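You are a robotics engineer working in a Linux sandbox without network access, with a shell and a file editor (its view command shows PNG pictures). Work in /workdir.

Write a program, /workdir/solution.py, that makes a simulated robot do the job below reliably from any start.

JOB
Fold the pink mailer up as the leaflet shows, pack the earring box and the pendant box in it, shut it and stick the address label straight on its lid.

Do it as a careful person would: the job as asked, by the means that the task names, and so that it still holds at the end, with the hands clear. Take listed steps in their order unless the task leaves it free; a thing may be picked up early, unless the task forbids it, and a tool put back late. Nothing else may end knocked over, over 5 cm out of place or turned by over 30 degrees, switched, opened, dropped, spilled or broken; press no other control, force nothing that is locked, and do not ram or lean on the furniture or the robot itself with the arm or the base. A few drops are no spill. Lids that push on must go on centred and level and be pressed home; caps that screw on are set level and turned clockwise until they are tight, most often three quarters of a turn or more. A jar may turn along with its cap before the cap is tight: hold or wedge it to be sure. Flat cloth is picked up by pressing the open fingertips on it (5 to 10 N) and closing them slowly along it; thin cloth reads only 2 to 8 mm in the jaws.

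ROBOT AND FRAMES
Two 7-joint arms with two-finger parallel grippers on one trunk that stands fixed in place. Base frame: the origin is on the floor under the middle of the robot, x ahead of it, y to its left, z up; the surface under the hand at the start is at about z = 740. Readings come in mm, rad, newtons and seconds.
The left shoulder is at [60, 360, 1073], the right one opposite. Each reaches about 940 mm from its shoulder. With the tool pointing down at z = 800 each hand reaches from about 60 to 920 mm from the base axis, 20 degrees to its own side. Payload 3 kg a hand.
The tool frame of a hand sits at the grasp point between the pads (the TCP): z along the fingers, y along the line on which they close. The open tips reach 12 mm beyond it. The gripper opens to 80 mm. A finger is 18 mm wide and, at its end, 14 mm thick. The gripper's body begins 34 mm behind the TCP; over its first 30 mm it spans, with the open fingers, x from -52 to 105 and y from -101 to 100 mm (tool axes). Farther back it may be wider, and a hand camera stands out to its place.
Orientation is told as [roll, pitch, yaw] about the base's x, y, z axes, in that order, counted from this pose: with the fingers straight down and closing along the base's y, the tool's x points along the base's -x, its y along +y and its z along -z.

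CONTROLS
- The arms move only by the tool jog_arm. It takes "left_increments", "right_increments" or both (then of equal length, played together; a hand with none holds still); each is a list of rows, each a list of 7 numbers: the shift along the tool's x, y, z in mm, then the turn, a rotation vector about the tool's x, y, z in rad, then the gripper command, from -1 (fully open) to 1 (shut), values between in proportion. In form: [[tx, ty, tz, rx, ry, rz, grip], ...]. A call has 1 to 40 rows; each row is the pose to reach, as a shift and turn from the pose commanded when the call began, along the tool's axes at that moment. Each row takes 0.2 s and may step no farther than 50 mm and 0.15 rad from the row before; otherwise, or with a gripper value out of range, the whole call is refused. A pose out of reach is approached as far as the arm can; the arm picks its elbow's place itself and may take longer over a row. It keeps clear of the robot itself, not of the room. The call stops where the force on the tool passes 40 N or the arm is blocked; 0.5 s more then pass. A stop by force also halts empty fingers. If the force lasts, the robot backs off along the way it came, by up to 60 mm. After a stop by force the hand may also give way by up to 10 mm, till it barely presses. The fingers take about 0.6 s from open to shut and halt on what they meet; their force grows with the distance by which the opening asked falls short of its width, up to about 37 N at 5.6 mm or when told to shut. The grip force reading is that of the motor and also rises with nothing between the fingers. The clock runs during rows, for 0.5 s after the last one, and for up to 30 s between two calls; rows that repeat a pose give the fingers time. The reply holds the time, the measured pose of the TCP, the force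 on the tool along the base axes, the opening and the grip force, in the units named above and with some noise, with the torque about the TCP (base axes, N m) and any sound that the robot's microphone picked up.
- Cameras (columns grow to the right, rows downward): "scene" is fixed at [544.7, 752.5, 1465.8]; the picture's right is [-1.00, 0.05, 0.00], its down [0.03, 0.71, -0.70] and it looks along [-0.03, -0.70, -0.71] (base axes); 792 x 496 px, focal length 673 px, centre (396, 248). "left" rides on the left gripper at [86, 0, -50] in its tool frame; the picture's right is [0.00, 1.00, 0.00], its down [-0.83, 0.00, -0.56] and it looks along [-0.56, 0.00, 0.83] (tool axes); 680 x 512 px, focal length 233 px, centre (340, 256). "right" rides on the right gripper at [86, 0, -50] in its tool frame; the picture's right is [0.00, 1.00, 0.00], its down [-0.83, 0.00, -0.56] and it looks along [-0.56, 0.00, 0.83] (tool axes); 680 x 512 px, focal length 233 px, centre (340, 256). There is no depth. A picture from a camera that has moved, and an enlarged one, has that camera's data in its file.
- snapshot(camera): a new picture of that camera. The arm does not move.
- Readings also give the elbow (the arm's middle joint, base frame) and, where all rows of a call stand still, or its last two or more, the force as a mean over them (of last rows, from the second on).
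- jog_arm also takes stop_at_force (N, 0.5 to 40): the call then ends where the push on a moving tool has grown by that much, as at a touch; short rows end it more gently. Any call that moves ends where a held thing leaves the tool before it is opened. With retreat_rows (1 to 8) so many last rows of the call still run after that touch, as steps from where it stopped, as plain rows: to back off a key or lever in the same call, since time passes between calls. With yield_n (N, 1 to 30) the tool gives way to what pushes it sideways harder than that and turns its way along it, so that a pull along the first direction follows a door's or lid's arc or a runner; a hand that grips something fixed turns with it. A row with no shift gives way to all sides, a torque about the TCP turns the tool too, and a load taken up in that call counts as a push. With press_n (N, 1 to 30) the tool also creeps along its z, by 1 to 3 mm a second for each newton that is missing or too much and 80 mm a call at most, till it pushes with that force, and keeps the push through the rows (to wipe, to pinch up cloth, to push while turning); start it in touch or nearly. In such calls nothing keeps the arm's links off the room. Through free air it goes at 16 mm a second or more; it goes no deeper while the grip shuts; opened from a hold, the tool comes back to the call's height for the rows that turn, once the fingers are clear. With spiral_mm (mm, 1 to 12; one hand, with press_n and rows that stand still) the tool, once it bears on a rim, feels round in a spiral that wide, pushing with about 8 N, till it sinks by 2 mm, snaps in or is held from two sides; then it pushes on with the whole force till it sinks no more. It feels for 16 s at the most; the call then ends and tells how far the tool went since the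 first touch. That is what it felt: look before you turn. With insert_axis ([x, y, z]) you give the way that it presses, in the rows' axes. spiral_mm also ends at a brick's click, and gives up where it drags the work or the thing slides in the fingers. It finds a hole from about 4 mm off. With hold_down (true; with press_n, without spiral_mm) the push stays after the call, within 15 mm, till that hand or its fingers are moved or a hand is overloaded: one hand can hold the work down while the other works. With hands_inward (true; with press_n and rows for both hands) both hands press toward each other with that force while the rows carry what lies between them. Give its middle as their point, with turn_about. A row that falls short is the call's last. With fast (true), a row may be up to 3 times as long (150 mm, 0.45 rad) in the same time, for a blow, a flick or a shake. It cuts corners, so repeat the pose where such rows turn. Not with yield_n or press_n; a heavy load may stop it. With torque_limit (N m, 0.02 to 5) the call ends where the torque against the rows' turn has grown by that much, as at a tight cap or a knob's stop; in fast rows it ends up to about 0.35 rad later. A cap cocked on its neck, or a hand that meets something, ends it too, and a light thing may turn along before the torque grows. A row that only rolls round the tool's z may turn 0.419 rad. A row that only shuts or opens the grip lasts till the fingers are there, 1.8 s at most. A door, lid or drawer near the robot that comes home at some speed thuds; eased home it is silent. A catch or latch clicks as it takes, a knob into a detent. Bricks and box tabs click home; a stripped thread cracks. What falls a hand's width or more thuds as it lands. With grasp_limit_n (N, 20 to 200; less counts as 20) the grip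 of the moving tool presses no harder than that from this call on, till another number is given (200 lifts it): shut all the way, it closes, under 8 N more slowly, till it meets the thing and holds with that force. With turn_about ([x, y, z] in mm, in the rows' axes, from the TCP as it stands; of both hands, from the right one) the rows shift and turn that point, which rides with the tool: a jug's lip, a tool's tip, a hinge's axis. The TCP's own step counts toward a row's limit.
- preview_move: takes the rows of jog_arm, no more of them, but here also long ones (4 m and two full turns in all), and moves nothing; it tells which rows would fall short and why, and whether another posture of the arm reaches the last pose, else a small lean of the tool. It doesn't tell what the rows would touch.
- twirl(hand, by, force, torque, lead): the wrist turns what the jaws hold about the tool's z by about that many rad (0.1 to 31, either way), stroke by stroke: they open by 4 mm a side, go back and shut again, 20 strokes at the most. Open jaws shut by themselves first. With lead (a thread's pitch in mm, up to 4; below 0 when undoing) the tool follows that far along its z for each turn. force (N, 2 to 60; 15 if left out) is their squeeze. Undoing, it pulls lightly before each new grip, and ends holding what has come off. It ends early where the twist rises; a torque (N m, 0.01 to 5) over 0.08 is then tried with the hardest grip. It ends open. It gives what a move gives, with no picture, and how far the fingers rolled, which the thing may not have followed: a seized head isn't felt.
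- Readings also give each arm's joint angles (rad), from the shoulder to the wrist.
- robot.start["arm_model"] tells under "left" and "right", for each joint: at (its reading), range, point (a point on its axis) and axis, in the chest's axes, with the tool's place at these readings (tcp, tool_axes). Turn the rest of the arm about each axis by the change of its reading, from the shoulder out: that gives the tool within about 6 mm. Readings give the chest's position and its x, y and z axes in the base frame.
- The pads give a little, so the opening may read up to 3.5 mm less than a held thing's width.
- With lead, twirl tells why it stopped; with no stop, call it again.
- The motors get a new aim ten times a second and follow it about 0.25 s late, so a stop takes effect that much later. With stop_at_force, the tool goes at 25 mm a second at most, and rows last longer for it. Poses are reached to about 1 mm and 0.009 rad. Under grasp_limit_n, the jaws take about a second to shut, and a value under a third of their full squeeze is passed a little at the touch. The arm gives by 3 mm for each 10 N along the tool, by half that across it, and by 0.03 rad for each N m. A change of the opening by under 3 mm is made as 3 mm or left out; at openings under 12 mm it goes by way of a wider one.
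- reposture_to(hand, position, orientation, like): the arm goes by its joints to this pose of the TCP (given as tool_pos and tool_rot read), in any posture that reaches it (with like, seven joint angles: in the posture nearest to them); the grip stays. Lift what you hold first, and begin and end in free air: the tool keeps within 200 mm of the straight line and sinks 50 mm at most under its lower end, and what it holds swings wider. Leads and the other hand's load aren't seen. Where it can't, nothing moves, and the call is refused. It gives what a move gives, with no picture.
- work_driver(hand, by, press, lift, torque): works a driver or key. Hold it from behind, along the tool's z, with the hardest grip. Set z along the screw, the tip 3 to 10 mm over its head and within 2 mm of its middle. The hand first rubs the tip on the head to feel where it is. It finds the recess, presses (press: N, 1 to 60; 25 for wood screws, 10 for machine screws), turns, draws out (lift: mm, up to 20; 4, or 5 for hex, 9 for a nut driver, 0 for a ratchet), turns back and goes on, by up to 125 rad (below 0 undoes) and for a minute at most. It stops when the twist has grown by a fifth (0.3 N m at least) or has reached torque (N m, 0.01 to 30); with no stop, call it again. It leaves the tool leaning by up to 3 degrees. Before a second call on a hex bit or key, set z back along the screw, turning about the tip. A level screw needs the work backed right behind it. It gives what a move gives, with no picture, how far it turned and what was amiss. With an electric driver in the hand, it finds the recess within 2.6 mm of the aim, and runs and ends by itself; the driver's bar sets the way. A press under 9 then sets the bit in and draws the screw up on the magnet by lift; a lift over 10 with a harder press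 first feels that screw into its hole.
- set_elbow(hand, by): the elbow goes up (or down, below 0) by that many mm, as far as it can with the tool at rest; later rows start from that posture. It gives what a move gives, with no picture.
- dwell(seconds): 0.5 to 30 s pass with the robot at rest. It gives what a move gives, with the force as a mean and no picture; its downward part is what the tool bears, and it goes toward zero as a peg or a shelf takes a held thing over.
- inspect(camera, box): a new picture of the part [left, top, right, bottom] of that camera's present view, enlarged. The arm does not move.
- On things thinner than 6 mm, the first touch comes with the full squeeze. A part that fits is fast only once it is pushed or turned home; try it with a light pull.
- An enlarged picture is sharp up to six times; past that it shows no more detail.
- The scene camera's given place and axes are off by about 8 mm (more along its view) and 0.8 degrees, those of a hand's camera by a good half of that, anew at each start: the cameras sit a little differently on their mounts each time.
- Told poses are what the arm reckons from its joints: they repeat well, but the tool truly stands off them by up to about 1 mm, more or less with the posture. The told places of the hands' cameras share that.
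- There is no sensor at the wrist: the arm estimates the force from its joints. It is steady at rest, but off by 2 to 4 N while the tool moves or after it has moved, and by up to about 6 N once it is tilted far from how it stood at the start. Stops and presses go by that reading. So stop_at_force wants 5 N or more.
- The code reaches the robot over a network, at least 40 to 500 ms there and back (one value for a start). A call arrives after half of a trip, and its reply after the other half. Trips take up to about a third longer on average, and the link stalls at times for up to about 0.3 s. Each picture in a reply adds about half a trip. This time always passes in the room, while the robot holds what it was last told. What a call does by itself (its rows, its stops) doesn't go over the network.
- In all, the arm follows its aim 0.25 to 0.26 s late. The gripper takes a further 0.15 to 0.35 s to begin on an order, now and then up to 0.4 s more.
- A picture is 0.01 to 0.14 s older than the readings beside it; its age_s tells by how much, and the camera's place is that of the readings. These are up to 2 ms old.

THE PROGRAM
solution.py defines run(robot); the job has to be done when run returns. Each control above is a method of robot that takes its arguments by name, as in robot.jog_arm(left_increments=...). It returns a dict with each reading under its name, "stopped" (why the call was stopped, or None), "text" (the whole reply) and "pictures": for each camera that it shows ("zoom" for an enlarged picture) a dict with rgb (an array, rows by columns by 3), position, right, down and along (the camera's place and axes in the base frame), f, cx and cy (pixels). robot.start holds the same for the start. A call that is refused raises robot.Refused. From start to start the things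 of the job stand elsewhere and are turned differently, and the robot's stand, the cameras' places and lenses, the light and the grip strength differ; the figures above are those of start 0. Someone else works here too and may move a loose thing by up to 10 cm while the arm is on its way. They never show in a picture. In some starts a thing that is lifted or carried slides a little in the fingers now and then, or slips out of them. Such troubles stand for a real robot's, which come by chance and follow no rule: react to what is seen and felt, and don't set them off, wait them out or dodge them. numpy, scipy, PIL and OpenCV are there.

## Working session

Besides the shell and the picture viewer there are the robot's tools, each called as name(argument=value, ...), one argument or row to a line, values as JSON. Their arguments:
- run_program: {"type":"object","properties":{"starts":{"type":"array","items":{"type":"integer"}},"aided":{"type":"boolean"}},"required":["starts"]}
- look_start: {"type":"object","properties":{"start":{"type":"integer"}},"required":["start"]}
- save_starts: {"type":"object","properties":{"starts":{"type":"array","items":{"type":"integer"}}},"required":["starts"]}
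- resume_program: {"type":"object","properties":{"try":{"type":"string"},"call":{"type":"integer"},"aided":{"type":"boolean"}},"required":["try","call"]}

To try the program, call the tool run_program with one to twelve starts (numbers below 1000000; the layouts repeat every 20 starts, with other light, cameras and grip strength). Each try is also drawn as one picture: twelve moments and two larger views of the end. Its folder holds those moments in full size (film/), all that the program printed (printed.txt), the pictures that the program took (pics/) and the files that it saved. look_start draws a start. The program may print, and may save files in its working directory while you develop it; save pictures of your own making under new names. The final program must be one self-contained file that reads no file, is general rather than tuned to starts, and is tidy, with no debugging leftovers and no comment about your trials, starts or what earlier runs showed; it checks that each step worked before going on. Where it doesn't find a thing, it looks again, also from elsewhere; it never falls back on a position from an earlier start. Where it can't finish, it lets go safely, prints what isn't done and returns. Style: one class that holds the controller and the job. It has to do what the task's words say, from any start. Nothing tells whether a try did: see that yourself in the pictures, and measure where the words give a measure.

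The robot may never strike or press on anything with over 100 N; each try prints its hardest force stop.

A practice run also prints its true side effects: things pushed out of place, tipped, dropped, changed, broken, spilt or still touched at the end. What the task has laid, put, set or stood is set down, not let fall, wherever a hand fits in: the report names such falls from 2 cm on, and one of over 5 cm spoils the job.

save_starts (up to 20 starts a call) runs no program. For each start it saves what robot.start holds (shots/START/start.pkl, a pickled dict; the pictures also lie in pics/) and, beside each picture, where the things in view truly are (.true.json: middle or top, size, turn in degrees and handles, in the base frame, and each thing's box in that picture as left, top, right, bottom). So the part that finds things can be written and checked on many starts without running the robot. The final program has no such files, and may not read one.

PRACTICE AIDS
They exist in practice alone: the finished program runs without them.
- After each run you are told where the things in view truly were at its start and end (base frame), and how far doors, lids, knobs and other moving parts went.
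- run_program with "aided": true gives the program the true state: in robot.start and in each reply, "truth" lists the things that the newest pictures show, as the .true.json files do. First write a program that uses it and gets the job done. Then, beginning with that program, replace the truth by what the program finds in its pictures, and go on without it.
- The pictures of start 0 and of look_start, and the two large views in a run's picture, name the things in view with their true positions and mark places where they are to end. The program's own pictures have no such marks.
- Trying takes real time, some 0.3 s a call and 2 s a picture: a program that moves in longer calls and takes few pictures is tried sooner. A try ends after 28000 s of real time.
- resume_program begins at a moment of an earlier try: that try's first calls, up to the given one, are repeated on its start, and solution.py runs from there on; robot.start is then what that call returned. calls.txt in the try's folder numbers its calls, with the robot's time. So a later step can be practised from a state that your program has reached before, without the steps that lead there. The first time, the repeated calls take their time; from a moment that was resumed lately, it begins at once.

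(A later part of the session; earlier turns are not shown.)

```bash
cd /workdir && cat src/dev.py && cat lv && cat src/a_head.py
```

```text
# ================= dev wrapper (not part of the final program)
import pickle, sys, traceback, inspect as _insp
np.set_printoptions(suppress=True,precision=1,linewidth=250)
_LOG=open('log.txt','w')
def _p(*a): _LOG.write(' '.join(map(str,a))+'\n'); _LOG.flush()
_print=print
def print(*a): _p('PRINT',*a); _print(*a)
_ab=lambda k:''.join(w[0] for w in k.split())
_RG=[[-2.86,2.86],[-1.73,1.73],[-2.86,2.86],[0.1,3.04],[-2.86,2.86],[-0.576,3.12],[-3.65,2.08]]
class _Robot:
    def __init__(s,r): s.r=r; s.n=0; s.start=r.start; s.Refused=r.Refused; s.th={}; s.pic=None; s.fresh={}
    def __getattr__(s,k):
        def f(**kw):
            o=getattr(s.r,k)(**kw); s.n+=1
            t=o.get('truth') or []
            if isinstance(t,dict): t=t['things']
            if k in('snapshot','inspect'): s.fresh={x['name']:x for x in t}; s.pic=list(o['pictures'].values())[0]
            s.th.update({x['name']:x for x in t})
            return o
        return f
class Dev(Job):
    KEEP=('aim','gap','mounts','backgrounds','mailer','doubt','clicks','origin','axes')
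    def steps(s):
        S=Job.steps(s); return S[FIRST:LAST]
    def recover(s,c):
        _p('RECOVER',s.robot.n)
        for k in('left','right','scene'): s.robot.snapshot(camera=k)
        Job.recover(s,c)
    def attempt(s,name,step,arguments):
        i=[x[0] for x in Job.steps(s)].index(name)
        s.states[i]=(s.robot.n,pickle.dumps({k:v for k,v in s.__dict__.items() if k not in('robot','reading','states','track','seen','stage')}).hex()); pickle.dump(s.states,open('states.pkl','wb'))
        s.stage=i; _p(f'=== {i} {name} #{s.robot.n} t={s.reading["time_s"]:.0f}')
        ok=Job.attempt(s,name,step,arguments); pickle.dump(s.track,open('track.pkl','wb'))
        if ok and i+1==LAST:
            s.states[i+1]=(s.robot.n,pickle.dumps({k:v for k,v in s.__dict__.items() if k not in('robot','reading','states','track','seen','stage')}).hex()); pickle.dump(s.states,open('states.pkl','wb'))
        if not ok:
            for c in('left','right','scene'): s.robot.snapshot(camera=c)
        return ok
    def line(s): return ','.join(f'{f.function}:{f.lineno}' for f in _insp.stack(0)[2:] if f.function not in('go','shift','grip','rise','follow','measure','look','view','find'))  .split(',attempt')[0].split(',run:')[0]
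    def follow(s,hand,poses,step=30,**kw):
        a=s.aim[hand]; fr=(s.origin,s.axes)
        try: return Job.follow(s,hand,poses,step,**kw)
        finally:
            o=s.reading; g=LEFT if hand==RIGHT else RIGHT; f=lambda k:(vec(*o[k+'_force'])@s.axes).round().astype(int)
            s.track.append((s.stage,hand,a,[(s.origin+s.axes@p[0],None if p[1] is None else s.axes@p[1],*p[2:]) for p in poses],s.gap[hand],s.aim[g],s.gap[g],o[hand+'_joint angles'],fr))
            m=[min(q-a,c-q) for q,(a,c) in zip(o[hand+'_joint angles'],_RG)]
            _p(f" m#{s.robot.n} {s.line()} {hand[0]}{s.tip(hand)} e{s.give(hand)} a{np.degrees(Rotation.from_matrix(s.aim[hand][1].T@s.measured(hand)[1]).magnitude()):.1f} F{f(hand)} g{o[hand+'_finger_gap']:.1f} oF{f(g)} q{np.argmin(m)+1}:{min(m):.2f}",o['stopped'] or '',*[l for l in o['text'].split('\n') if 'heard' in l or 'short' in l])
    def view(s,hand):
        v=Job.view(s,hand); v['n']=s.robot.n
        s.seen[s.robot.n]=dict(view={k:x for k,x in v.items() if k not in('log','free')},hands={h:(s.measured(h),s.reading[h+'_finger_gap']) for h in s.aim},truth=s.robot.fresh,mailer=dict(s.mailer),where=s.line())
        s.seen[s.robot.n]['jpg']=cv2.imencode('.png',s.robot.pic['rgb'])[1]
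        pickle.dump(s.seen.pop(s.robot.n),open(f'view{s.robot.n:04d}.pkl','wb'))
        return v
    def measure(s,views,expected,*a,**k):
        st,d,sh=r=Job.measure(s,views,expected,*a,**k); T=s.robot.fresh; t=T.get('pink mailer')
        pickle.dump((expected,r),open(f'fit{s.robot.n:04d}.pkl','wb'))
        tr=lambda k:('%.0f'%T['pink mailer '+k]['now'] if 'pink mailer '+k in T else '?')
        _p(f" L#{s.robot.n} {s.line()} {views[-1]['camera'][0]} sh{sh:.2f} ({st['x']:.1f},{st['y']:.1f},{st['yaw']:.1f})±{max(d['x'],d['y']):.1f}",(f"err{vec(st['x'],st['y'],st['yaw'])-(*t['centre'][:2],t['yaw'])} tilt{t['tilt']}" if t else ''),
           *[f"{_ab(k)}{'*' if k in expected else ''}={st[k]:.0f}±{d.get(k,0):.0f}/{tr(k)}" for k in MAILER['panels'] if k in st and (k in expected or tr(k)!='?' and abs(st[k]-float(tr(k)))>3)])
        return r
    def label_slip(s):
        r=Job.label_slip(s); _p(' SLIP',s.robot.n,{k:round(float(v),1) for k,v in r.items()}); return r
    def find(s,hand,thing,guess,reach,**k):
        st=Job.find(s,hand,thing,guess,reach,**k); t=s.robot.fresh.get(thing['name'].replace('label','address label'))
        _p(f" F#{s.robot.n} {s.line()} {thing['name']}",st and vec(st['x'],st['y'],st['yaw'],st['z']-740,st.get('base',0)),'err',st and t and vec(st['x'],st['y'],st['yaw'])-(*t['centre'][:2],t['yaw']))
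        return st
def run(robot):
    r=_Robot(robot); j=Dev(r); j.states={}; j.track=[]; j.seen={}; j.stage=FIRST
    if RESUME: r.n=RESUME[0]; j.__dict__.update(pickle.loads(bytes.fromhex(RESUME[1])))
    try: exp(j) if 'exp' in globals() else j.run()
    except Exception: _p(traceback.format_exc())
    _p('mounts',j.mounts,'t=%.0f'%j.reading['time_s'])
def pv(s,hand,poses,gap=None):
    tip,axes=s.aim[hand]; rows=[]
    for t,a,*g in poses:
        t=s.origin+s.axes@t; a=axes if a is None else s.axes@a
        rows.append(np.r_[(t-TIP*a[:,2]-tip)@axes+TIP*Z,Rotation.from_matrix(axes.T@a).as_rotvec(),1-(g[0] if g else s.gap[hand])/40].tolist())
    return s.robot.preview_move(**{hand+'_increments':rows})['text']
def probe(s,hand,tag=''):
    s.robot.snapshot(camera=hand); _p('PROBE',tag,*[f"{_ab(k[12:])}={v['now']:.0f}" for k,v in sorted(s.robot.fresh.items()) if 'now' in v and abs(v['now'])>1])
#!/bin/bash
# ./lv RUN_START [pattern] [width] : stage, look and trouble lines (or lines matching the pattern)
r=${1%_*}; s=${1#*_}; f=$(printf "/workdir/runs/%03d_start%s/log.txt" $((10#$r)) $s)
if [ -z "$2" ]; then grep -vE '^ m#|^PRINT Not done' $f; grep -E '^ m#.*(heard|short|stop|force)' $f | sed 's/hand out of reach, approached as far as the arm can//'; else grep -E "$2" $f; fi | sed -e 's/  */ /g' -e 's/\[ /[/g' | cut -c1-${3:-220}
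"""Fold the pink mailer, pack the two jewellery boxes, shut it and stick the label on.

Work is planned in the frame of the thing at hand: u to its right, v to its back and z up from
the table, in mm and degrees.  A pose is (fingertip, tool axes) or (fingertip, tool axes, opening).
Things are found by fitting their outlines to the hand cameras' pictures.
"""
import re
from contextlib import suppress
from functools import partial

import cv2
import numpy as np
from scipy.spatial.transform import Rotation

LEFT, RIGHT = "left", "right"
HAND = {-1: LEFT, 1: RIGHT}
X, Y, Z = np.eye(3)
TABLE = 740.0
TIP = 12.0                      # the fingertips' reach beyond the TCP
FACING = -90.0                  # yaw of a thing whose front faces the robot
FLAT_TOOL = np.diag([-1.0, 1.0, -1.0])
POSTURE = np.array([-0.1, -0.31, 0.17, 2.56, 0.07, 0.89, 0.0])     # joint angles of a parked arm
LOWEST_YAW = {LEFT: -262.0, RIGHT: -88.0}   # each wrist reaches one full turn from here


class Trouble(Exception):
    """A step did not go as planned."""


class Stopped(Trouble):
    """A hand met more force than the arm allows."""


# ---------------------------------------------------------------- geometry

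def vec(*values):
    return np.array(values, float)


def sin(degrees):
    return np.sin(np.radians(degrees))


def cos(degrees):
    return np.cos(np.radians(degrees))


def heading(degrees):
    return vec(cos(degrees), sin(degrees))


def turn(axis, degrees):
    return Rotation.from_rotvec(vec(*axis) * np.radians(degrees)).as_matrix()


def span(first, last, step):
    """Even steps from first to last, both included."""
    return np.linspace(first, last, int(np.ceil(abs(last - first) / step)) + 1)


def tool(fingers, camera):
    """Tool axes from the way the fingers point and the side that the camera is on."""
    z = vec(*fingers) / np.linalg.norm(fingers)
    x = vec(*camera) - z * (z @ camera)
    x /= np.linalg.norm(x)
    return np.c_[x, np.cross(z, x), z]


DOWN = tool(-Z, -Y)             # fingers down, closing along u, camera to the front


def split(hand, axes):
    """Tool axes as a tilt and a yaw within the wrist's range, for blending orientations."""
    normal = np.cross(-Z, axes[:, 2])
    size = np.linalg.norm(normal)
    tilt = normal * np.arctan2(size, -axes[2, 2]) / max(size, 1e-9)
    level = Rotation.from_rotvec(-tilt).as_matrix() @ axes @ FLAT_TOOL
    lowest = np.radians(LOWEST_YAW[hand])
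    return np.r_[tilt, (np.arctan2(level[1, 0], level[0, 0]) - lowest) % (2 * np.pi) + lowest]


def join(parts):
    return (Rotation.from_rotvec(parts[:3]) * Rotation.from_rotvec(Z * parts[3])).as_matrix() @ FLAT_TOOL


def between(hand, start, end, step):
    """Poses from one to another in rows of at most step mm; long rows turn faster, too."""
    before, after, way = split(hand, start[1]), split(hand, end[1]), end[0] - start[0]
    count = int(np.ceil(max(1, np.linalg.norm(way) / step - 1e-6, np.linalg.norm(after - before) / (0.1 if step < 40 else 0.14))))
    return [(start[0] + way * share, join(before + (after - before) * share), end[2])
            for share in np.arange(1, count + 1) / count]


# ---------------------------------------------------------------- shapes
# A shape is a tree of flat panels, name -> (parent, point on the hinge, hinge axis, outline).
# Its state holds x, y, z and yaw, and an angle for each panel; that of the base is the whole thing's pitch.

def rectangle(u0, u1, v0, v1):
    return [(u0, v0), (u1, v0), (u1, v1), (u0, v1)]


def shape(name, colour, thickness, panels):
    """Adds each panel's sides, which of them are bare cut edges, and points along them."""
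    sides, rims = {}, {}
    for key, (*_, outline) in panels.items():
        hinges = [(point, axis) for other, (parent, point, axis, _) in panels.items() if parent and key in (other, parent)]
        corners = np.c_[outline, np.zeros(len(outline))]
        sides[key], rim = [], []
        for a, b in zip(corners, np.roll(corners, -1, 0)):
            cut = bool(hinges) and all(np.abs(np.cross([a - point, b - point], axis)).max() > 1 for point, axis in hinges)
            length = np.linalg.norm(b - a)
            count = max(1, int(length / 4))
            sides[key].append(cut)
            rim += [np.r_[a + (b - a) * (k + 0.5) / count, (b - a) / length, cut] for k in range(count)]
        rims[key] = np.array(rim)
    return dict(name=name, colour=colour, half=thickness / 2, panels=panels, cuts=sides, rims=rims)


def slab(name, colour, width, length, thickness):
    outline = rectangle(-width / 2, width / 2, -length / 2, length / 2)
    return dict(shape(name, colour, thickness, {"base": (None, 0 * Y, X, outline)}), width=width)


def part(side, name):
    return f"{HAND[side]} {name}"


def mailer_panels():
    ear = [(80, 58), (130, 58), (130, 97.3), (105, 111.5), (80, 113.3)]
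    wing = [(73, 117), (79, 118), (93, 125), (105.5, 135.5), (124.5, 161), (124.5, 195.5), (73, 213.5)]
    tuck = [(68, 221), (68, 253), (66, 261), (61, 268.5), (54, 273.3), (46, 275)]
    panels = {
        "base": (None, 54.4 * Y, X, rectangle(-83, 83, -54.4, 54.4)),
        "front wall": ("base", -54.4 * Y, -X, rectangle(-80, 80, -115.5, -54.4)),
        "back wall": ("base", 54.4 * Y, X, rectangle(-80, 80, 54.4, 116)),
        "lid": ("back wall", 116 * Y, X, rectangle(-73, 73, 116, 220.5)),
        "tuck flap": ("lid", 221 * Y, X, tuck + [(-u, v) for u, v in tuck[::-1]]),
    }
    for side in HAND:
        for name, parent, hinge, outline in (
                ("front ear", "front wall", 80, [(u, -v) for u, v in ear]),
                ("back ear", "back wall", 80, ear),
                ("lid wing", "lid", 73, wing),
                ("outer wall", "base", 83, rectangle(83, 144, -55.7, 55.7)),
                ("wall top", part(side, "outer wall"), 144, rectangle(144, 150.7, -51.5, 51.5)),
                ("inner wall", part(side, "wall top"), 150.7,
                 [(150.7, -51.5), (210.8, -48.5), (210.8, 48.5), (150.7, 51.5)])):
            panels[part(side, name)] = (parent, side * hinge * X, -side * Y, [(side * u, v) for u, v in outline])
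    return panels


MAILER = shape("mailer", "pink", 3, mailer_panels())
WALL_PARTS = ("outer wall", "wall top", "inner wall")
HINGE_RANGES = {"base": (-45, 1), "left front ear": (-30, 125), "right front ear": (-30, 125)}
EARRING_BOX = slab("earring box", "teal", 48, 62, 12)       # the coloured lids only
PENDANT_BOX = slab("pendant box", "purple", 44, 85, 12)
LABEL = slab("label", "white", 60, 80, 0)
LOOSE_LABEL = slab("label", "pale", 60, 80, 0)              # against the mailer or the table
FEEDER_TOP = shape("feeder", "not slate", 0, {"base": (None, 0 * Y, X, rectangle(-60, 60, -14, 100))})
LABEL_PLACE = 21.0              # how far right of the lid's middle the leaflet shows the label
BOX_LID_HEIGHT = 12.0           # the middle of a jewellery box's lid over its underside
BOARD_HEIGHT, FEEDER_HEIGHT, LID_HEIGHT = 11.0, 75.0, 64.5


def middle(state):
    return vec(state["x"], state["y"], state["z"])


def placed(thing, state):
    """Axes and origin of every panel, in the base frame."""
    frames = {}
    for key, (parent, point, axis, _) in thing["panels"].items():
        axes, origin = frames[parent] if parent else (turn(Z, state["yaw"]), middle(state))
        fold = turn(axis, state.get(key, 0))
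        frames[key] = axes @ fold, origin + axes @ (point - fold @ point)
    return frames


def solids(thing, state):
    """The corners of every panel, in the base frame."""
    return [np.array([(u, v, z) for u, v in thing["panels"][key][3] for z in (-thing["half"], thing["half"])])
            @ axes.T + origin for key, (axes, origin) in placed(thing, state).items()]


def hand_solids(tip, axes, gap):
    """Points on the parts of a hand, a little enlarged: fingers, body, wrist and last the camera's bracket."""
    g = gap / 2
    boxes = [(-11, 11, g - 2, g + 17, -2, 22), (-12, 12, g - 2, g + 29, 20, 46),
             (-11, 11, -g - 17, 2 - g, -2, 22), (-12, 12, -g - 29, 2 - g, 20, 46),
             (-23, 23, -103, 103, 44, 125), (-52, 52, -52, 52, 120, 320), (-54, 116, -20, 20, 54, 112)]
    grids = [np.mgrid[x0:x1:5j, y0:y1:5j, -d0:-d1:5j] for x0, x1, y0, y1, d0, d1 in boxes]
    return [grid.reshape(3, -1).T @ axes.T + tip for grid in grids]
```

```bash
cd /workdir && cat src/b_vision.py src/c_poses.py
```

```text
# ---------------------------------------------------------------- vision

# colour -> (weights of log red, green and blue; least step at an edge; level over the background)
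COLOURS = {"pink": ((1, -1.5, 0.5), 0.14, 0.16), "purple": ((1, -1.5, 0.5), 0.25, 0.58),
           "teal": ((-1, 1.5, -0.5), 0.25, 0.3), "white": ((0.33, 0.33, 0.33), 0.3, -0.4),
           "pale": ((-1, 1, 0), 0.08, 0.05), "not slate": ((3.3, -1.15, -1.15), 0.5, -1.3)}


def channel(view, colour):
    return view["log"] @ np.float32(COLOURS[colour][0])


def mount(view, error):
    """Correct a view's camera by a shift (mm) and a turn (degrees) in its own axes."""
    position, axes = view["told"]
    view["position"], view["axes"] = position + axes @ error[:3], axes @ turn(error[3:], 1)


def seen_in(view, origin, axes):
    """A view with its camera told in another frame."""
    return dict(view, position=(view["position"] - origin) @ axes, axes=axes.T @ view["axes"])


def project(view, points):
    local = (points - view["position"]) @ view["axes"]
    return view["centre"] + view["f"] * local[..., :2] / np.maximum(local[..., 2:], 5)


def sample(picture, pixels):
    """Values between pixels; zero beyond the picture."""
    pixels = np.float32(np.clip(pixels, -9, 9999))
    return cv2.remap(picture, pixels[..., 0], pixels[..., 1], cv2.INTER_LINEAR)


def fill(size, polygons, values=None):
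    """Paint convex polygons in turn."""
    mask = np.zeros(size, np.uint8)
    for polygon, value in zip(polygons, values or [1] * len(polygons)):
        if len(polygon):
            cv2.fillConvexPoly(mask, cv2.convexHull(np.int32(np.round(polygon * 16))), value, cv2.LINE_8, 4)
    return np.float32(mask)


def draw(view, bodies, values=None):
    """The silhouette of convex bodies in a view."""
    ahead = [body[(body - view["position"]) @ view["axes"][:, 2] > 12] for body in bodies]
    return fill(view["log"].shape[:2], [project(view, body) for body in ahead], values)


def render(view, thing, state):
    """Where a view should show the thing's colour: its panels from far to near, less their cut edges."""
    bodies, values = [], []
    panels = zip(solids(thing, state), thing["cuts"].values())
    for solid, cuts in sorted(panels, key=lambda p: 2 * p[0][:, 2].mean() - np.linalg.norm(p[0].mean(0) - view["position"])):
        near = int((view["position"] - solid[0]) @ (solid[1] - solid[0]) > 0)
        bodies += [np.roll(solid, -2 * k, 0)[:4] for k in range(len(cuts))] + [solid[near::2]]
        values += [int(not cut) for cut in cuts] + [1]
    return draw(view, bodies, values)


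def evidence(view, colour):
    """+1 where a view shows the colour, -1 where it shows something else, 0 where it is blind."""
    level = view["background"] @ COLOURS[colour][0] + COLOURS[colour][2]
    return np.float32(np.clip((channel(view, colour) - level) * 10, -1, 1) * view["free"])


def contour(view, thing, state):
    """Points of the thing's rims at which its colour ends in a view: panels, places, outward normals."""
    mask, found = render(view, thing, state), []
    for key, (axes, origin) in placed(thing, state).items():
        rims = thing["rims"][key]
        points = rims[:, :3] @ axes.T + origin
        pixels = project(view, points)
        along = project(view, points + rims[:, 3:6] @ axes.T) - pixels
        normals = along[:, ::-1] * (1, -1) / (np.linalg.norm(along, axis=1, keepdims=True) + 1e-9)
        face = thing["half"] * axes[:, 2] * np.sign((view["position"] - origin) @ axes[:, 2])
        for outward in (normals, -normals):
            farther = ((project(view, points + face) - pixels) * outward).sum(1) > 0
            rim = points + face * np.where(farther | (rims[:, 6] > 0), 1, -1)[:, None]
            across = project(view, rim)[:, None] + outward[:, None] * vec(-3, -1.5, 1.5, 3)[:, None]
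            inside = sample(mask, across) > 0.5
            keep = inside[:, :2].all(1) & ~inside[:, 2:].any(1) & (sample(view["free"], across).min(1) > 0.9)
            found += [(key, p, n) for p, n in zip(rim[keep], outward[keep])]
    return found


def edge_offsets(picture, pixels, normals, reach, least_step):
    """How far along each normal the picture falls off, to a fraction of a pixel, and whether it does."""
    steps = np.arange(-reach - 3, reach + 3.1, 0.5)
    line = pixels[:, None] + normals[:, None] * steps[:, None]
    beside = (normals[:, ::-1] * (1, -1))[:, None]
    profile = np.mean([sample(picture, line + beside * k) for k in (-1, 0, 1)], 0)
    fall = cv2.filter2D(profile, -1, np.r_[np.ones(6), 0, -np.ones(6)][None])[:, 6:-6]
    steps = steps[6:-6]
    best = (fall * np.exp(-(steps / reach) ** 2 / 2)).argmax(1)
    window = np.take_along_axis(profile, best[:, None] + np.arange(13), 1)
    high, low = window[:, :3].mean(1), window[:, -3:].mean(1)
    share = np.clip((window[:, 1:-1] - low[:, None]) / np.maximum(high - low, 0.01)[:, None], -0.2, 1.2)
    return steps[best] + share.sum(1) / 2 - 2.75, (high - low > least_step) & (best > 0) & (best < len(steps) - 1)


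def motion(thing, state, key, panels, points):
    """How points on the given panels move for one mm or degree of a state variable."""
    if key in ("x", "y", "z"):
        return np.eye(3)["xyz".index(key)]
    if key == "yaw":
        return np.radians(np.cross(Z, points - middle(state)))
    axes, origin = placed(thing, state)[key]
    carried = {key}
    for name, (parent, *_) in thing["panels"].items():
        if parent in carried:
            carried.add(name)
    _, point, axis, _ = thing["panels"][key]
    moves = np.array([panel in carried for panel in panels])
    return np.radians(np.cross(axes @ axis, points - origin - axes @ point)) * moves[:, None]


def fit(views, thing, guess, slack, mounts=None, reaches=(16, 10, 6, 4, 3, 3)):
    """Fit a thing's silhouette to the views, varying the state variables in slack by about that much.

    With mounts, the cameras' mounting errors are fitted too.  Returns the state, the uncertainty of
    each variable and the share of the silhouette that the worst view bears out.
    """
    keys, cameras = list(slack), list(mounts or ())
    spread = np.r_[[slack[key] for key in keys], [5, 5, 5, 0.6, 0.6, 0.6] * len(cameras)]
    pictures = [channel(view, thing["colour"]) for view in views]
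    state, change = dict(guess), np.zeros(len(spread))
    for reach in reaches:
        slopes, misses, owners = [], [], []
        for number, (view, picture) in enumerate(zip(views, pictures)):
            rim = contour(view, thing, state)
            if len(rim) < 12:
                return guess, slack, 0.0
            panels, points, normals = (np.array(column) for column in zip(*rim))
            offsets, seen = edge_offsets(picture, project(view, points), normals, reach, COLOURS[thing["colour"]][1])
            local = (points - view["position"]) @ view["axes"]
            pull = np.c_[normals, -(normals * local[:, :2]).sum(1) / local[:, 2]] * view["f"] / local[:, 2:]
            columns = [(motion(thing, state, key, panels, points) * (pull @ view["axes"].T)).sum(1) for key in keys]
            columns += [np.c_[-pull, np.radians(np.cross(pull, local))] * (view["camera"] == camera)
                        for camera in cameras]
            slopes.append(np.column_stack(columns))
            misses.append(np.where(seen, offsets, 1e3))
            owners += [number] * len(rim)
        slopes, misses, step = np.vstack(slopes), np.concatenate(misses), np.zeros(len(spread))
        for power in (1, 1, 2, 2):
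            weights = (1 + ((misses - slopes @ step) / max(0.6, reach / 6)) ** 2) ** -power * (misses < 1e3)
            normal = slopes.T @ (slopes * weights[:, None]) + np.diag(spread ** -2.0)
            step = np.linalg.solve(normal, slopes.T @ (weights * misses) - change / spread ** 2)
        change += step
        state.update({key: guess.get(key, 0) + delta for key, delta in zip(keys, change)})
        for camera, error in zip(cameras, change[len(keys):].reshape(-1, 6)):
            mounts[camera] = error.copy()
            for view in views:
                if view["camera"] == camera:
                    mount(view, error)
    borne_out = np.bincount(owners, np.abs(misses - slopes @ step) < 1.5) / np.bincount(owners)
    return state, dict(zip(keys, np.sqrt(np.diag(np.linalg.inv(normal))))), borne_out.min()


def scan(views, thing, state, key, angles):
    """The hinge angle at which the silhouette agrees best with the views; ties go to the expected one."""
    pictures = [evidence(view, thing["colour"]) for view in views]

    def score(angle):
        agreement = sum((render(view, thing, {**state, key: angle}) * picture).sum() for view, picture in zip(views, pictures))
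        return agreement - 2 * abs(angle - state[key])
    return max([state[key], *angles], key=score)


def search(view, thing, guess, reach, turns, surround=None):
    """The best place for a thing within reach of a guess, from a top view of what the camera sees."""
    cell, size = 3.0, 110 if thing is MAILER else 45
    eye, level = view["position"], guess["z"] + thing["half"]
    count = size + int(reach / cell)
    grid = np.stack(np.meshgrid(*[np.arange(-count, count + 1) * cell] * 2, [level]), -1)[:, :, 0]
    ground = sample(evidence(view, (surround or thing)["colour"]), project(view, grid + (guess["x"], guess["y"], 0)))

    def shadow(body, state):
        cast = [eye + (points - eye) * (level - eye[2]) / np.minimum(points[:, 2:] - eye[2], -20)
                for points in solids(body, state)]
        return fill((2 * size + 1,) * 2, [(points[:, :2] - (state["x"], state["y"])) / cell + size for points in cast])

    best = -np.inf, guess
    for yaw in guess["yaw"] + turns:
        state = dict(guess, yaw=yaw)
        inside = shadow(thing, state)
        around = (shadow(surround, state) if surround else cv2.dilate(inside, np.ones((9, 9)))) * (1 - inside)
        scores = cv2.matchTemplate(ground, inside / inside.sum() - around / around.sum(), cv2.TM_CCORR)
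        _, score, _, (column, row) = cv2.minMaxLoc(scores)
        if score > best[0]:
            best = score, dict(state, x=guess["x"] + (column + size - count) * cell,
                               y=guess["y"] + (row + size - count) * cell)
    return best


def locate(view, thing, guess, reach, **slack):
    """A jewellery box or the label at a guess, else within reach of it; None if it is not there."""
    slack = dict(x=15, y=15, yaw=15, **slack)
    state, _, share = fit([view], thing, guess, slack)
    if share < 0.75:
        turns = np.arange(-180, 180, 5) if thing is LABEL else np.arange(-90, 90, 5)
        guess = search(view, thing, guess, reach, turns, FEEDER_TOP if thing is LABEL else None)[1]
        state, _, share = max((state, _, share), fit([view], thing, guess, slack), key=lambda found: found[2])
    return state if share > 0.45 else None


def table_edge(views):
    """The x at which the darker floor gives way to the table."""
    grid = np.stack(np.meshgrid(range(250, 450), range(-450, 450, 4), [TABLE]), -1)[:, :, 0]
    rise = 0
    for view in views:
        pixels = project(view, grid)
        light, seen = sample(view["log"], pixels).mean(2), sample(view["free"], pixels) > 0.9
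        rise += (np.clip(light[:, 4:] - light[:, :-4], -0.3, 0.3) * seen[:, 4:] * seen[:, :-4]).sum(0)
    return 252.0 + rise.argmax()


# ---------------------------------------------------------------- hand poses on the mailer

CORNER = vec(83, 1.5)           # an outer wall's hinge, as (distance from the middle, height)


def sink(axes):
    """How far a tilted fingertip reaches below its middle."""
    return 8.5 * abs(axes[2, 0])


def finger_face(hinge, outward, camera, lean, gap=0):
    """Poses that put a shut finger's back, or an open hand's outer pad, so far out from a hinge and up."""
    tilt = turn(np.cross(outward, Z), lean)
    middle = hinge + tilt @ outward * (-gap / 2 if gap else 13)
    return lambda out, up: (middle + outward * out + Z * up, tilt @ tool(-Z, camera), gap)


def flap_arc(reach, bite, angle):
    """Where a finger's face carries a flap at this angle, the edge lying bite above the fingertip."""
    point = reach * heading(angle) - (0, bite) if angle < 90 else (reach - bite) * heading(angle)
    return point + 1.5 * heading(angle - 90) + (0, 1.5)


def ear_axes(side, end, wall, ear):
    """The foot of an ear's hinge, the way up the hinge and the way along the ear; end is -1 at the front."""
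    up, inward = vec(0, end * cos(wall), sin(wall)), vec(0, -end * sin(wall), cos(wall))
    return vec(side * 80, end * 54.4, 1.5), up, side * X * cos(ear) + inward * sin(ear)


def front_ear_pinch(side, wall, ear, out=0):
    foot, up, along = ear_axes(side, -1, wall, ear)
    return foot + up * (39 + out) + along * 40, tool(-up, along)


EAR_TIP, EAR_TOP = (9, 39, 50), (39, 35, 38)    # grips on a back ear: way up its hinge, way along it, slant


def back_ear_pinch(grip, wall, ear, out=0):
    """The pinch that cranks the back wall up by its right ear; above the crease it bears down to anchor that."""
    height, reach, slant = grip
    foot, up, along = ear_axes(1, 1, wall, ear)
    away = up * cos(slant) + along * sin(slant)
    bear = np.clip((wall + np.degrees(np.arctan2(reach + 5, height + 5)) - 70) / 4, 0, 2)
    return foot + up * height + along * reach + away * out - bear * Z, tool(-away, along)


def back_ear_push(ear, out=0):
    """The open hand's inner finger against the right ear of the standing back wall."""
    foot, up, along = ear_axes(1, 1, 90, ear)
    axes, normal = turn(X, 20) @ DOWN, vec(sin(ear), cos(ear), 0)
    clear = 1.5 + out + 9 * abs(axes[:, 0] @ normal) + 7 * abs(axes[:, 1] @ normal)
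    return foot + up * 38 + along * 40 + normal * clear + 47 * X, axes, 80


def roll_pose(side, wall, curl, gap, v, pitch, out=0):
    """The inner pad carries the inner wall's edge, with the outer wall and the curl at these angles."""
    joint = CORNER + 61 * heading(wall) + 6.7 * heading(wall + curl / 2)
    angle, axes = wall + curl, turn(X, pitch) @ DOWN
    if angle < 90:
        pad = joint + 59.5 * heading(angle) + (14, -12)
    elif angle < 180:
        pad = joint + 47.5 * heading(angle) + (14, 0)
    else:
        pad = joint + 33.5 * heading(angle)
    s, z = pad + 1.5 * heading(angle - 90) + (gap / 2 + out, sink(axes) * (angle > 90))
    return vec(side * s, v, z), axes, gap


def roll_path(side, keys, v, pitch):
    """Roll poses through keys of (outer wall, curl, opening)."""
    poses = []
    for first, last in zip(keys, keys[1:]):
        wall, curl, gap = np.abs(vec(*last) - first)
        count = int(np.ceil(max(2 * wall + curl, gap) / 7))
        poses += [roll_pose(side, *key, v, pitch) for key in np.linspace(first, last, count + 1)[1:]]
    return poses


def wall_push(side, wall, height, gap, lean, out=0):
    """The outer pad on an outer wall, so far up from its hinge, with the hand leaning outward."""
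    pad = CORNER + height * heading(wall)
    if wall < 90 - lean:
        pad += 8 * heading(wall) - 8 * heading(90 - lean)
    s, z = pad + 1.5 * heading(wall - 90) - heading(-lean) * gap / 2 + (out, 0)
    return vec(side * s, -10, z), turn(Y, side * lean) @ turn(X, 6) @ DOWN, gap


def flap_push(hinge, flat, angle, reach, axes):
    """Shut fingertips on the outside of a flap of the upright lid, which folds toward the front."""
    along, normal = flat * cos(angle) - Y * sin(angle), flat * sin(angle) + Y * cos(angle)
    clear = 1.5 + 9 * abs(axes[:, 0] @ normal) + 14 * abs(axes[:, 1] @ normal)
    return hinge + along * reach + normal * clear, axes, 0


def wing_push(side, angle):
    tilt, swing = np.interp(angle, [0, 90, 160], [55, 47, 26]), np.interp(angle, [0, 160], [-15, 25])
    away = vec(side * cos(swing) * cos(tilt), -sin(swing) * cos(tilt), sin(tilt))
    return flap_push(vec(side * 73, 55, 122), side * X, angle, 36, tool(-away, -Z))


def tuck_push(angle):
    reach = np.interp(angle, [90, 130], [36, 44])
    return flap_push(vec(35, 55, 168), Z, angle, reach, turn(Y, 8) @ tool(-Z, X))


def lid_corner_pinch(out=0):
    away = vec(-sin(55), 0, cos(55))
    return vec(-60, 55, 146) + away * out, tool(-away, -X)


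def upright(angle):
    """The way that tips from straight up toward the front by an angle."""
    return vec(0, -sin(angle), cos(angle))


def tuck_pinch(angle, out=0):
    return vec(20, 55, 168) + upright(angle) * (36 + out), tool(-upright(angle), X)


def lid_straddle(lid, tuck, lean, on_lid=False):
    """The open hand over the lid's front crease: the front finger on the tuck flap, or the rear one on the lid."""
    gap, reach = 44, 36
    crease, across = vec(0, 54.6, 63) + 105 * upright(lid), upright(lean + 90)
    if on_lid:
        tip = crease - reach * upright(lid) + 1.5 * upright(lid - 90) + across * gap / 2
    else:
        beyond = 14 * (lid + tuck - lean < 90)
        tip = (crease + 1.5 * upright(lid + tuck - 90) + (reach + beyond) * upright(lid + tuck)
               - across * (gap / 2 + beyond))
    return tip, tool(-upright(lean), X), gap


LABEL_TILT = turn(X, -40)       # the label's axes in the pinch, its held end up and to the front
LABEL_AWAY = LABEL_TILT @ vec(-sin(50), -cos(50), 0)
LABEL_AXES = tool(-LABEL_AWAY, LABEL_TILT @ vec(cos(50), -sin(50), 0))
LABEL_HOLD = vec(8, 27, 0)      # the label's middle from the fingertips, in the label's axes


def label_pinch(tip, slip):
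    """The pose that has a label that slipped in the pinch where a well held one would be with this fingertip."""
    back = LABEL_TILT @ turn(Z, -slip["yaw"])
    return (tip + LABEL_TILT @ LABEL_HOLD - back @ (LABEL_HOLD + vec(slip["x"], slip["y"], 0)),
            back @ LABEL_TILT.T @ LABEL_AXES)
```

run_program(
  starts=[3,5,6,7],
  aided=true,
)

```text
start 3: the program ran to its end; ended at 969 s after 504 calls; force stops 1, the hardest at 55 N; side effects: none; picture: runs/084_start3/film.png
truly, at the start (base frame, mm): pink mailer middle [493.0, -17.0, 741.0], turned -85.0 degrees; earring box middle [504.0, 319.0, 760.0], turned -72.0 degrees; pink mailer inside top [497.0, -17.0, 743.0], turned -85.0 degrees; pendant box middle [609.0, 353.0, 760.0], turned -72.0 degrees; address label middle [529.0, -309.0, 815.0], turned -62.0 degrees; pink mailer right back ear middle [585.0, -113.0, 741.0], turned to 0.0 degrees (shut 90.0, open 0.0); label feeder middle [567.0, -289.0, 777.0], turned -62.0 degrees; pink mailer right lid wing middle [669.0, -95.0, 741.0], turned to 0.0 degrees (shut 90.0, open 0.0); order board middle [561.0, 338.0, 745.0], turned -72.0 degrees; pink mailer right wall top middle [507.0, -165.0, 741.0], turned to 0.0 degrees (shut 90.0, open 0.0); pink mailer right outer wall middle [504.0, -131.0, 741.0], turned to -0.0 degrees (shut 90.0, open 0.0); pink mailer right inner wall middle [510.0, -198.0, 741.0], turned to 0.0 degrees (shut 90.0, open 0.0); pink mailer back wall middle [577.0, -9.0, 741.0], turned to -0.0 degrees (shut 90.0, open 0.0); pink mailer left inner wall middle [475.0, 163.0, 741.0], turned to 0.0 degrees (shut 90.0, open 0.0); pink mailer lid middle [659.0, -1.0, 741.0], turned to -0.0 degrees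 (shut 90.0, open 0.0); pink mailer left wall top middle [479.0, 130.0, 741.0], turned to 0.0 degrees (shut 90.0, open 0.0)
truly, at the end (base frame, mm): address label middle [518.0, 14.0, 802.0], turned -90.0 degrees; label feeder middle [567.0, -289.0, 777.0], turned -62.0 degrees; order board middle [561.0, 338.0, 745.0], turned -72.0 degrees; pink mailer left wall top middle [520.0, 115.0, 803.0], turned to 89.2 degrees (shut 90.0, open 0.0); pink mailer left outer wall middle [520.0, 119.0, 772.0], turned to 89.5 degrees (shut 90.0, open 0.0); pink mailer left inner wall middle [520.0, 112.0, 773.0], turned to 90.1 degrees (shut 90.0, open 0.0); pink mailer left lid wing middle [522.0, 105.0, 778.0], turned to 94.9 degrees (shut 90.0, open 0.0); pink mailer right wall top middle [520.0, -45.0, 803.0], turned to 88.2 degrees (shut 90.0, open 0.0); pink mailer lid middle [521.0, 35.0, 800.0], turned to 91.5 degrees (shut 90.0, open 0.0); pink mailer right outer wall middle [520.0, -48.0, 772.0], turned to 89.5 degrees (shut 90.0, open 0.0); pink mailer right inner wall middle [520.0, -41.0, 773.0], turned to 91.1 degrees (shut 90.0, open 0.0); pink mailer right lid wing middle [521.0, -36.0, 778.0], turned to 92.0 degrees (shut 90.0, open 0.0); pink mailer front wall middle [466.0, 35.0, 772.0], turned to 89.4 degrees (shut 90.0, open 0.0); pink mailer back wall middle [574.0, 35.0, 772.0], turned to 91.0 degrees (shut 90.0, open 0.0); black jar lid middle [660.0, 590.0, 747.0], turned 90.0 degrees
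truly, parts that move: pink mailer right back ear turns from 90 (shut) to 0 (open) degrees: 0 at the start, 0 to 144.1 on the way, 89.5 at the end; pink mailer right lid wing turns from 90 (shut) to 0 (open) degrees: 0 at the start, 0 to 156.2 on the way, 92 at the end; pink mailer right wall top turns from 90 (shut) to 0 (open) degrees: 0 at the start, -0.2 to 95.7 on the way, 88.2 at the end; pink mailer right outer wall turns from 90 (shut) to 0 (open) degrees: -0 at the start, -0 to 90.4 on the way, 89.5 at the end; pink mailer right inner wall turns from 90 (shut) to 0 (open) degrees: 0 at the start, 0 to 108.3 on the way, 91.1 at the end; pink mailer back wall turns from 90 (shut) to 0 (open) degrees: -0 at the start, -0 to 91.3 on the way, 91 at the end; pink mailer left inner wall turns from 90 (shut) to 0 (open) degrees: 0 at the start, 0 to 99.2 on the way, 90.1 at the end; pink mailer lid turns from 90 (shut) to 0 (open) degrees: -0 at the start, -2.4 to 91.5 on the way, 91.5 at the end
The mailer is folded, packed, shut and labelled.

start 5: the program ran to its end; ended at 983 s after 522 calls; force stops 1, the hardest at 40 N; side effects: none; picture: runs/084_start5/film.png
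truly, at the start (base frame, mm): pink mailer middle [474.0, -27.0, 741.0], turned -89.0 degrees; earring box middle [486.0, 299.0, 760.0], turned -100.0 degrees; pink mailer inside top [478.0, -27.0, 743.0], turned -89.0 degrees; pendant box middle [594.0, 280.0, 760.0], turned -100.0 degrees; address label middle [566.0, -322.0, 815.0], turned -59.0 degrees; order board middle [545.0, 289.0, 745.0], turned -100.0 degrees; pink mailer left inner wall middle [472.0, 154.0, 741.0], turned to 0.0 degrees (shut 90.0, open 0.0); pink mailer left wall top middle [472.0, 121.0, 741.0], turned to 0.0 degrees (shut 90.0, open 0.0); pink mailer right back ear middle [559.0, -129.0, 741.0], turned to 0.0 degrees (shut 90.0, open 0.0); pink mailer right outer wall middle [476.0, -141.0, 741.0], turned to -0.0 degrees (shut 90.0, open 0.0); pink mailer right wall top middle [477.0, -175.0, 741.0], turned to 0.0 degrees (shut 90.0, open 0.0); pink mailer right inner wall middle [477.0, -208.0, 741.0], turned to 0.0 degrees (shut 90.0, open 0.0); label feeder middle [603.0, -299.0, 777.0], turned -59.0 degrees; pink mailer left outer wall middle [473.0, 87.0, 741.0], turned to -0.0 degrees (shut 90.0, open 0.0); pink mailer right lid wing middle [644.0, -119.0, 741.0], turned to 0.0 degrees (shut 90.0, open 0.0); pink mailer back wall middle [559.0, -26.0, 741.0], turned to -0.0 degrees (shut 90.0, open 0.0)
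truly, at the end (base frame, mm): address label middle [523.0, 13.0, 802.0], turned -89.0 degrees; label feeder middle [603.0, -299.0, 777.0], turned -59.0 degrees; order board middle [545.0, 289.0, 745.0], turned -100.0 degrees; pink mailer left wall top middle [525.0, 116.0, 803.0], turned to 87.7 degrees (shut 90.0, open 0.0); pink mailer left outer wall middle [525.0, 119.0, 772.0], turned to 89.5 degrees (shut 90.0, open 0.0); pink mailer left inner wall middle [525.0, 112.0, 773.0], turned to 91.6 degrees (shut 90.0, open 0.0); pink mailer right wall top middle [526.0, -45.0, 803.0], turned to 88.2 degrees (shut 90.0, open 0.0); pink mailer lid middle [526.0, 36.0, 800.0], turned to 91.5 degrees (shut 90.0, open 0.0); pink mailer right outer wall middle [526.0, -48.0, 772.0], turned to 89.5 degrees (shut 90.0, open 0.0); pink mailer right inner wall middle [526.0, -41.0, 773.0], turned to 91.2 degrees (shut 90.0, open 0.0); pink mailer right lid wing middle [527.0, -36.0, 778.0], turned to 90.0 degrees (shut 90.0, open 0.0); pink mailer front wall middle [471.0, 35.0, 772.0], turned to 89.4 degrees (shut 90.0, open 0.0); pink mailer back wall middle [579.0, 36.0, 772.0], turned to 91.0 degrees (shut 90.0, open 0.0); black jar lid middle [660.0, 590.0, 747.0], turned 90.0 degrees
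truly, parts that move: pink mailer left inner wall turns from 90 (shut) to 0 (open) degrees: 0 at the start, 0 to 100.4 on the way, 91.6 at the end; pink mailer left wall top turns from 90 (shut) to 0 (open) degrees: 0 at the start, -0.1 to 97.9 on the way, 87.7 at the end; pink mailer right back ear turns from 90 (shut) to 0 (open) degrees: 0 at the start, 0 to 144.4 on the way, 89.5 at the end; pink mailer right outer wall turns from 90 (shut) to 0 (open) degrees: -0 at the start, -0 to 90.4 on the way, 89.5 at the end; pink mailer right wall top turns from 90 (shut) to 0 (open) degrees: 0 at the start, -0.1 to 97.7 on the way, 88.2 at the end; pink mailer right inner wall turns from 90 (shut) to 0 (open) degrees: 0 at the start, 0 to 109.4 on the way, 91.2 at the end; pink mailer left outer wall turns from 90 (shut) to 0 (open) degrees: -0 at the start, -0 to 90.4 on the way, 89.5 at the end; pink mailer right lid wing turns from 90 (shut) to 0 (open) degrees: 0 at the start, 0 to 153.9 on the way, 90 at the end
The mailer is folded, packed, shut and labelled.

start 6: the program ran to its end; ended at 971 s after 497 calls; force stops 0; side effects: none; picture: runs/084_start6/film.png
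truly, at the start (base frame, mm): pink mailer middle [486.0, 5.0, 741.0], turned -65.0 degrees; earring box middle [491.0, 308.0, 760.0], turned -66.0 degrees; pink mailer inside top [490.0, 6.0, 743.0], turned -65.0 degrees; pendant box middle [591.0, 353.0, 760.0], turned -66.0 degrees; address label middle [487.0, -319.0, 815.0], turned -79.0 degrees; order board middle [546.0, 332.0, 745.0], turned -66.0 degrees; pink mailer left inner wall middle [410.0, 169.0, 741.0], turned to 0.0 degrees (shut 90.0, open 0.0); pink mailer left wall top middle [424.0, 139.0, 741.0], turned to 0.0 degrees (shut 90.0, open 0.0); pink mailer left back ear middle [518.0, 134.0, 741.0], turned to 0.0 degrees (shut 90.0, open 0.0); pink mailer left outer wall middle [438.0, 108.0, 741.0], turned to -0.0 degrees (shut 90.0, open 0.0); pink mailer left lid wing middle [599.0, 160.0, 741.0], turned to 0.0 degrees (shut 90.0, open 0.0); pink mailer right wall top middle [548.0, -130.0, 741.0], turned to 0.0 degrees (shut 90.0, open 0.0); pink mailer right outer wall middle [534.0, -99.0, 741.0], turned to -0.0 degrees (shut 90.0, open 0.0); pink mailer right inner wall middle [562.0, -160.0, 741.0], turned to 0.0 degrees (shut 90.0, open 0.0); pink mailer right front ear middle [454.0, -124.0, 741.0], turned to -0.0 degrees (shut 90.0, open 0.0); label feeder middle [529.0, -311.0, 777.0], turned -79.0 degrees
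truly, at the end (base frame, mm): address label middle [523.0, 10.0, 802.0], turned -88.0 degrees; label feeder middle [529.0, -311.0, 777.0], turned -79.0 degrees; order board middle [546.0, 332.0, 745.0], turned -66.0 degrees; pink mailer left wall top middle [523.0, 113.0, 803.0], turned to 88.0 degrees (shut 90.0, open 0.0); pink mailer left outer wall middle [523.0, 116.0, 772.0], turned to 89.5 degrees (shut 90.0, open 0.0); pink mailer left inner wall middle [523.0, 109.0, 773.0], turned to 91.3 degrees (shut 90.0, open 0.0); pink mailer left lid wing middle [524.0, 102.0, 778.0], turned to 95.2 degrees (shut 90.0, open 0.0); pink mailer right wall top middle [526.0, -48.0, 803.0], turned to 88.6 degrees (shut 90.0, open 0.0); pink mailer lid middle [525.0, 32.0, 800.0], turned to 91.5 degrees (shut 90.0, open 0.0); pink mailer right outer wall middle [526.0, -51.0, 772.0], turned to 89.5 degrees (shut 90.0, open 0.0); pink mailer right inner wall middle [526.0, -44.0, 773.0], turned to 90.7 degrees (shut 90.0, open 0.0); pink mailer right lid wing middle [527.0, -39.0, 778.0], turned to 91.7 degrees (shut 90.0, open 0.0); pink mailer front wall middle [470.0, 31.0, 772.0], turned to 89.4 degrees (shut 90.0, open 0.0); pink mailer back wall middle [578.0, 33.0, 772.0], turned to 91.0 degrees (shut 90.0, open 0.0); black jar lid middle [660.0, 590.0, 747.0], turned 90.0 degrees
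truly, parts that move: pink mailer left inner wall turns from 90 (shut) to 0 (open) degrees: 0 at the start, 0 to 104.1 on the way, 91.3 at the end; pink mailer left wall top turns from 90 (shut) to 0 (open) degrees: 0 at the start, -0.1 to 98.9 on the way, 88 at the end; pink mailer left back ear turns from 90 (shut) to 0 (open) degrees: 0 at the start, 0 to 150.9 on the way, 89.5 at the end; pink mailer left outer wall turns from 90 (shut) to 0 (open) degrees: -0 at the start, -0 to 90.4 on the way, 89.5 at the end; pink mailer left lid wing turns from 90 (shut) to 0 (open) degrees: 0 at the start, -0.2 to 161.6 on the way, 95.2 at the end; pink mailer right wall top turns from 90 (shut) to 0 (open) degrees: 0 at the start, -0.1 to 98.3 on the way, 88.6 at the end; pink mailer right outer wall turns from 90 (shut) to 0 (open) degrees: -0 at the start, -0 to 90.5 on the way, 89.5 at the end; pink mailer right inner wall turns from 90 (shut) to 0 (open) degrees: 0 at the start, 0 to 102.1 on the way, 90.7 at the end
The mailer is folded, packed, shut and labelled.

start 7: the program ran to its end; ended at 1041 s after 498 calls; force stops 0; side effects: none; picture: runs/084_start7/film.png
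truly, at the start (base frame, mm): pink mailer middle [491.0, -16.0, 741.0], turned -67.0 degrees; earring box middle [502.0, 297.0, 760.0], turned -89.0 degrees; pink mailer inside top [495.0, -14.0, 743.0], turned -67.0 degrees; pendant box middle [612.0, 299.0, 760.0], turned -89.0 degrees; address label middle [536.0, -314.0, 815.0], turned -74.0 degrees; order board middle [562.0, 298.0, 745.0], turned -89.0 degrees; pink mailer left lid wing middle [609.0, 137.0, 741.0], turned to 0.0 degrees (shut 90.0, open 0.0); label feeder middle [578.0, -302.0, 777.0], turned -74.0 degrees; pink mailer right wall top middle [549.0, -152.0, 741.0], turned to 0.0 degrees (shut 90.0, open 0.0); pink mailer right inner wall middle [562.0, -182.0, 741.0], turned to 0.0 degrees (shut 90.0, open 0.0); pink mailer right outer wall middle [536.0, -120.0, 741.0], turned to -0.0 degrees (shut 90.0, open 0.0); pink mailer left back ear middle [527.0, 112.0, 741.0], turned to 0.0 degrees (shut 90.0, open 0.0); pink mailer right front ear middle [456.0, -144.0, 741.0], turned to -0.0 degrees (shut 90.0, open 0.0); pink mailer left inner wall middle [420.0, 151.0, 741.0], turned to 0.0 degrees (shut 90.0, open 0.0); pink mailer right back ear middle [608.0, -78.0, 741.0], turned to 0.0 degrees (shut 90.0, open 0.0); pink mailer left wall top middle [433.0, 120.0, 741.0], turned to 0.0 degrees (shut 90.0, open 0.0)
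truly, at the end (base frame, mm): address label middle [522.0, 6.0, 802.0], turned -89.0 degrees; label feeder middle [578.0, -302.0, 777.0], turned -74.0 degrees; order board middle [562.0, 298.0, 745.0], turned -89.0 degrees; pink mailer left wall top middle [522.0, 108.0, 803.0], turned to 88.9 degrees (shut 90.0, open 0.0); pink mailer left outer wall middle [521.0, 111.0, 772.0], turned to 89.5 degrees (shut 90.0, open 0.0); pink mailer left inner wall middle [522.0, 104.0, 773.0], turned to 90.4 degrees (shut 90.0, open 0.0); pink mailer right wall top middle [524.0, -53.0, 803.0], turned to 90.2 degrees (shut 90.0, open 0.0); pink mailer right outer wall middle [524.0, -56.0, 772.0], turned to 89.5 degrees (shut 90.0, open 0.0); pink mailer lid middle [523.0, 28.0, 800.0], turned to 91.5 degrees (shut 90.0, open 0.0); pink mailer right inner wall middle [524.0, -49.0, 773.0], turned to 89.2 degrees (shut 90.0, open 0.0); pink mailer right lid wing middle [525.0, -44.0, 778.0], turned to 92.0 degrees (shut 90.0, open 0.0); pink mailer front wall middle [468.0, 27.0, 772.0], turned to 89.4 degrees (shut 90.0, open 0.0); pink mailer tuck flap middle [471.0, 27.0, 771.0], turned to 88.1 degrees (shut 90.0, open 0.0); pink mailer back wall middle [576.0, 28.0, 772.0], turned to 91.0 degrees (shut 90.0, open 0.0); black jar lid middle [660.0, 590.0, 747.0], turned 90.0 degrees
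truly, parts that move: pink mailer left lid wing turns from 90 (shut) to 0 (open) degrees: 0 at the start, -0.5 to 160 on the way, 94.4 at the end; pink mailer right wall top turns from 90 (shut) to 0 (open) degrees: 0 at the start, -0.1 to 99.4 on the way, 90.2 at the end; pink mailer right inner wall turns from 90 (shut) to 0 (open) degrees: 0 at the start, 0 to 106.7 on the way, 89.2 at the end; pink mailer right outer wall turns from 90 (shut) to 0 (open) degrees: -0 at the start, -0 to 90.4 on the way, 89.5 at the end; pink mailer left back ear turns from 90 (shut) to 0 (open) degrees: 0 at the start, 0 to 148.1 on the way, 89.5 at the end; pink mailer right front ear turns from 90 (shut) to 0 (open) degrees: -0 at the start, -27.9 to 146.5 on the way, 89.5 at the end; pink mailer left inner wall turns from 90 (shut) to 0 (open) degrees: 0 at the start, 0 to 109.4 on the way, 90.4 at the end; pink mailer right back ear turns from 90 (shut) to 0 (open) degrees: 0 at the start, 0 to 144.1 on the way, 89.5 at the end
The mailer is folded, packed, shut and labelled.
```

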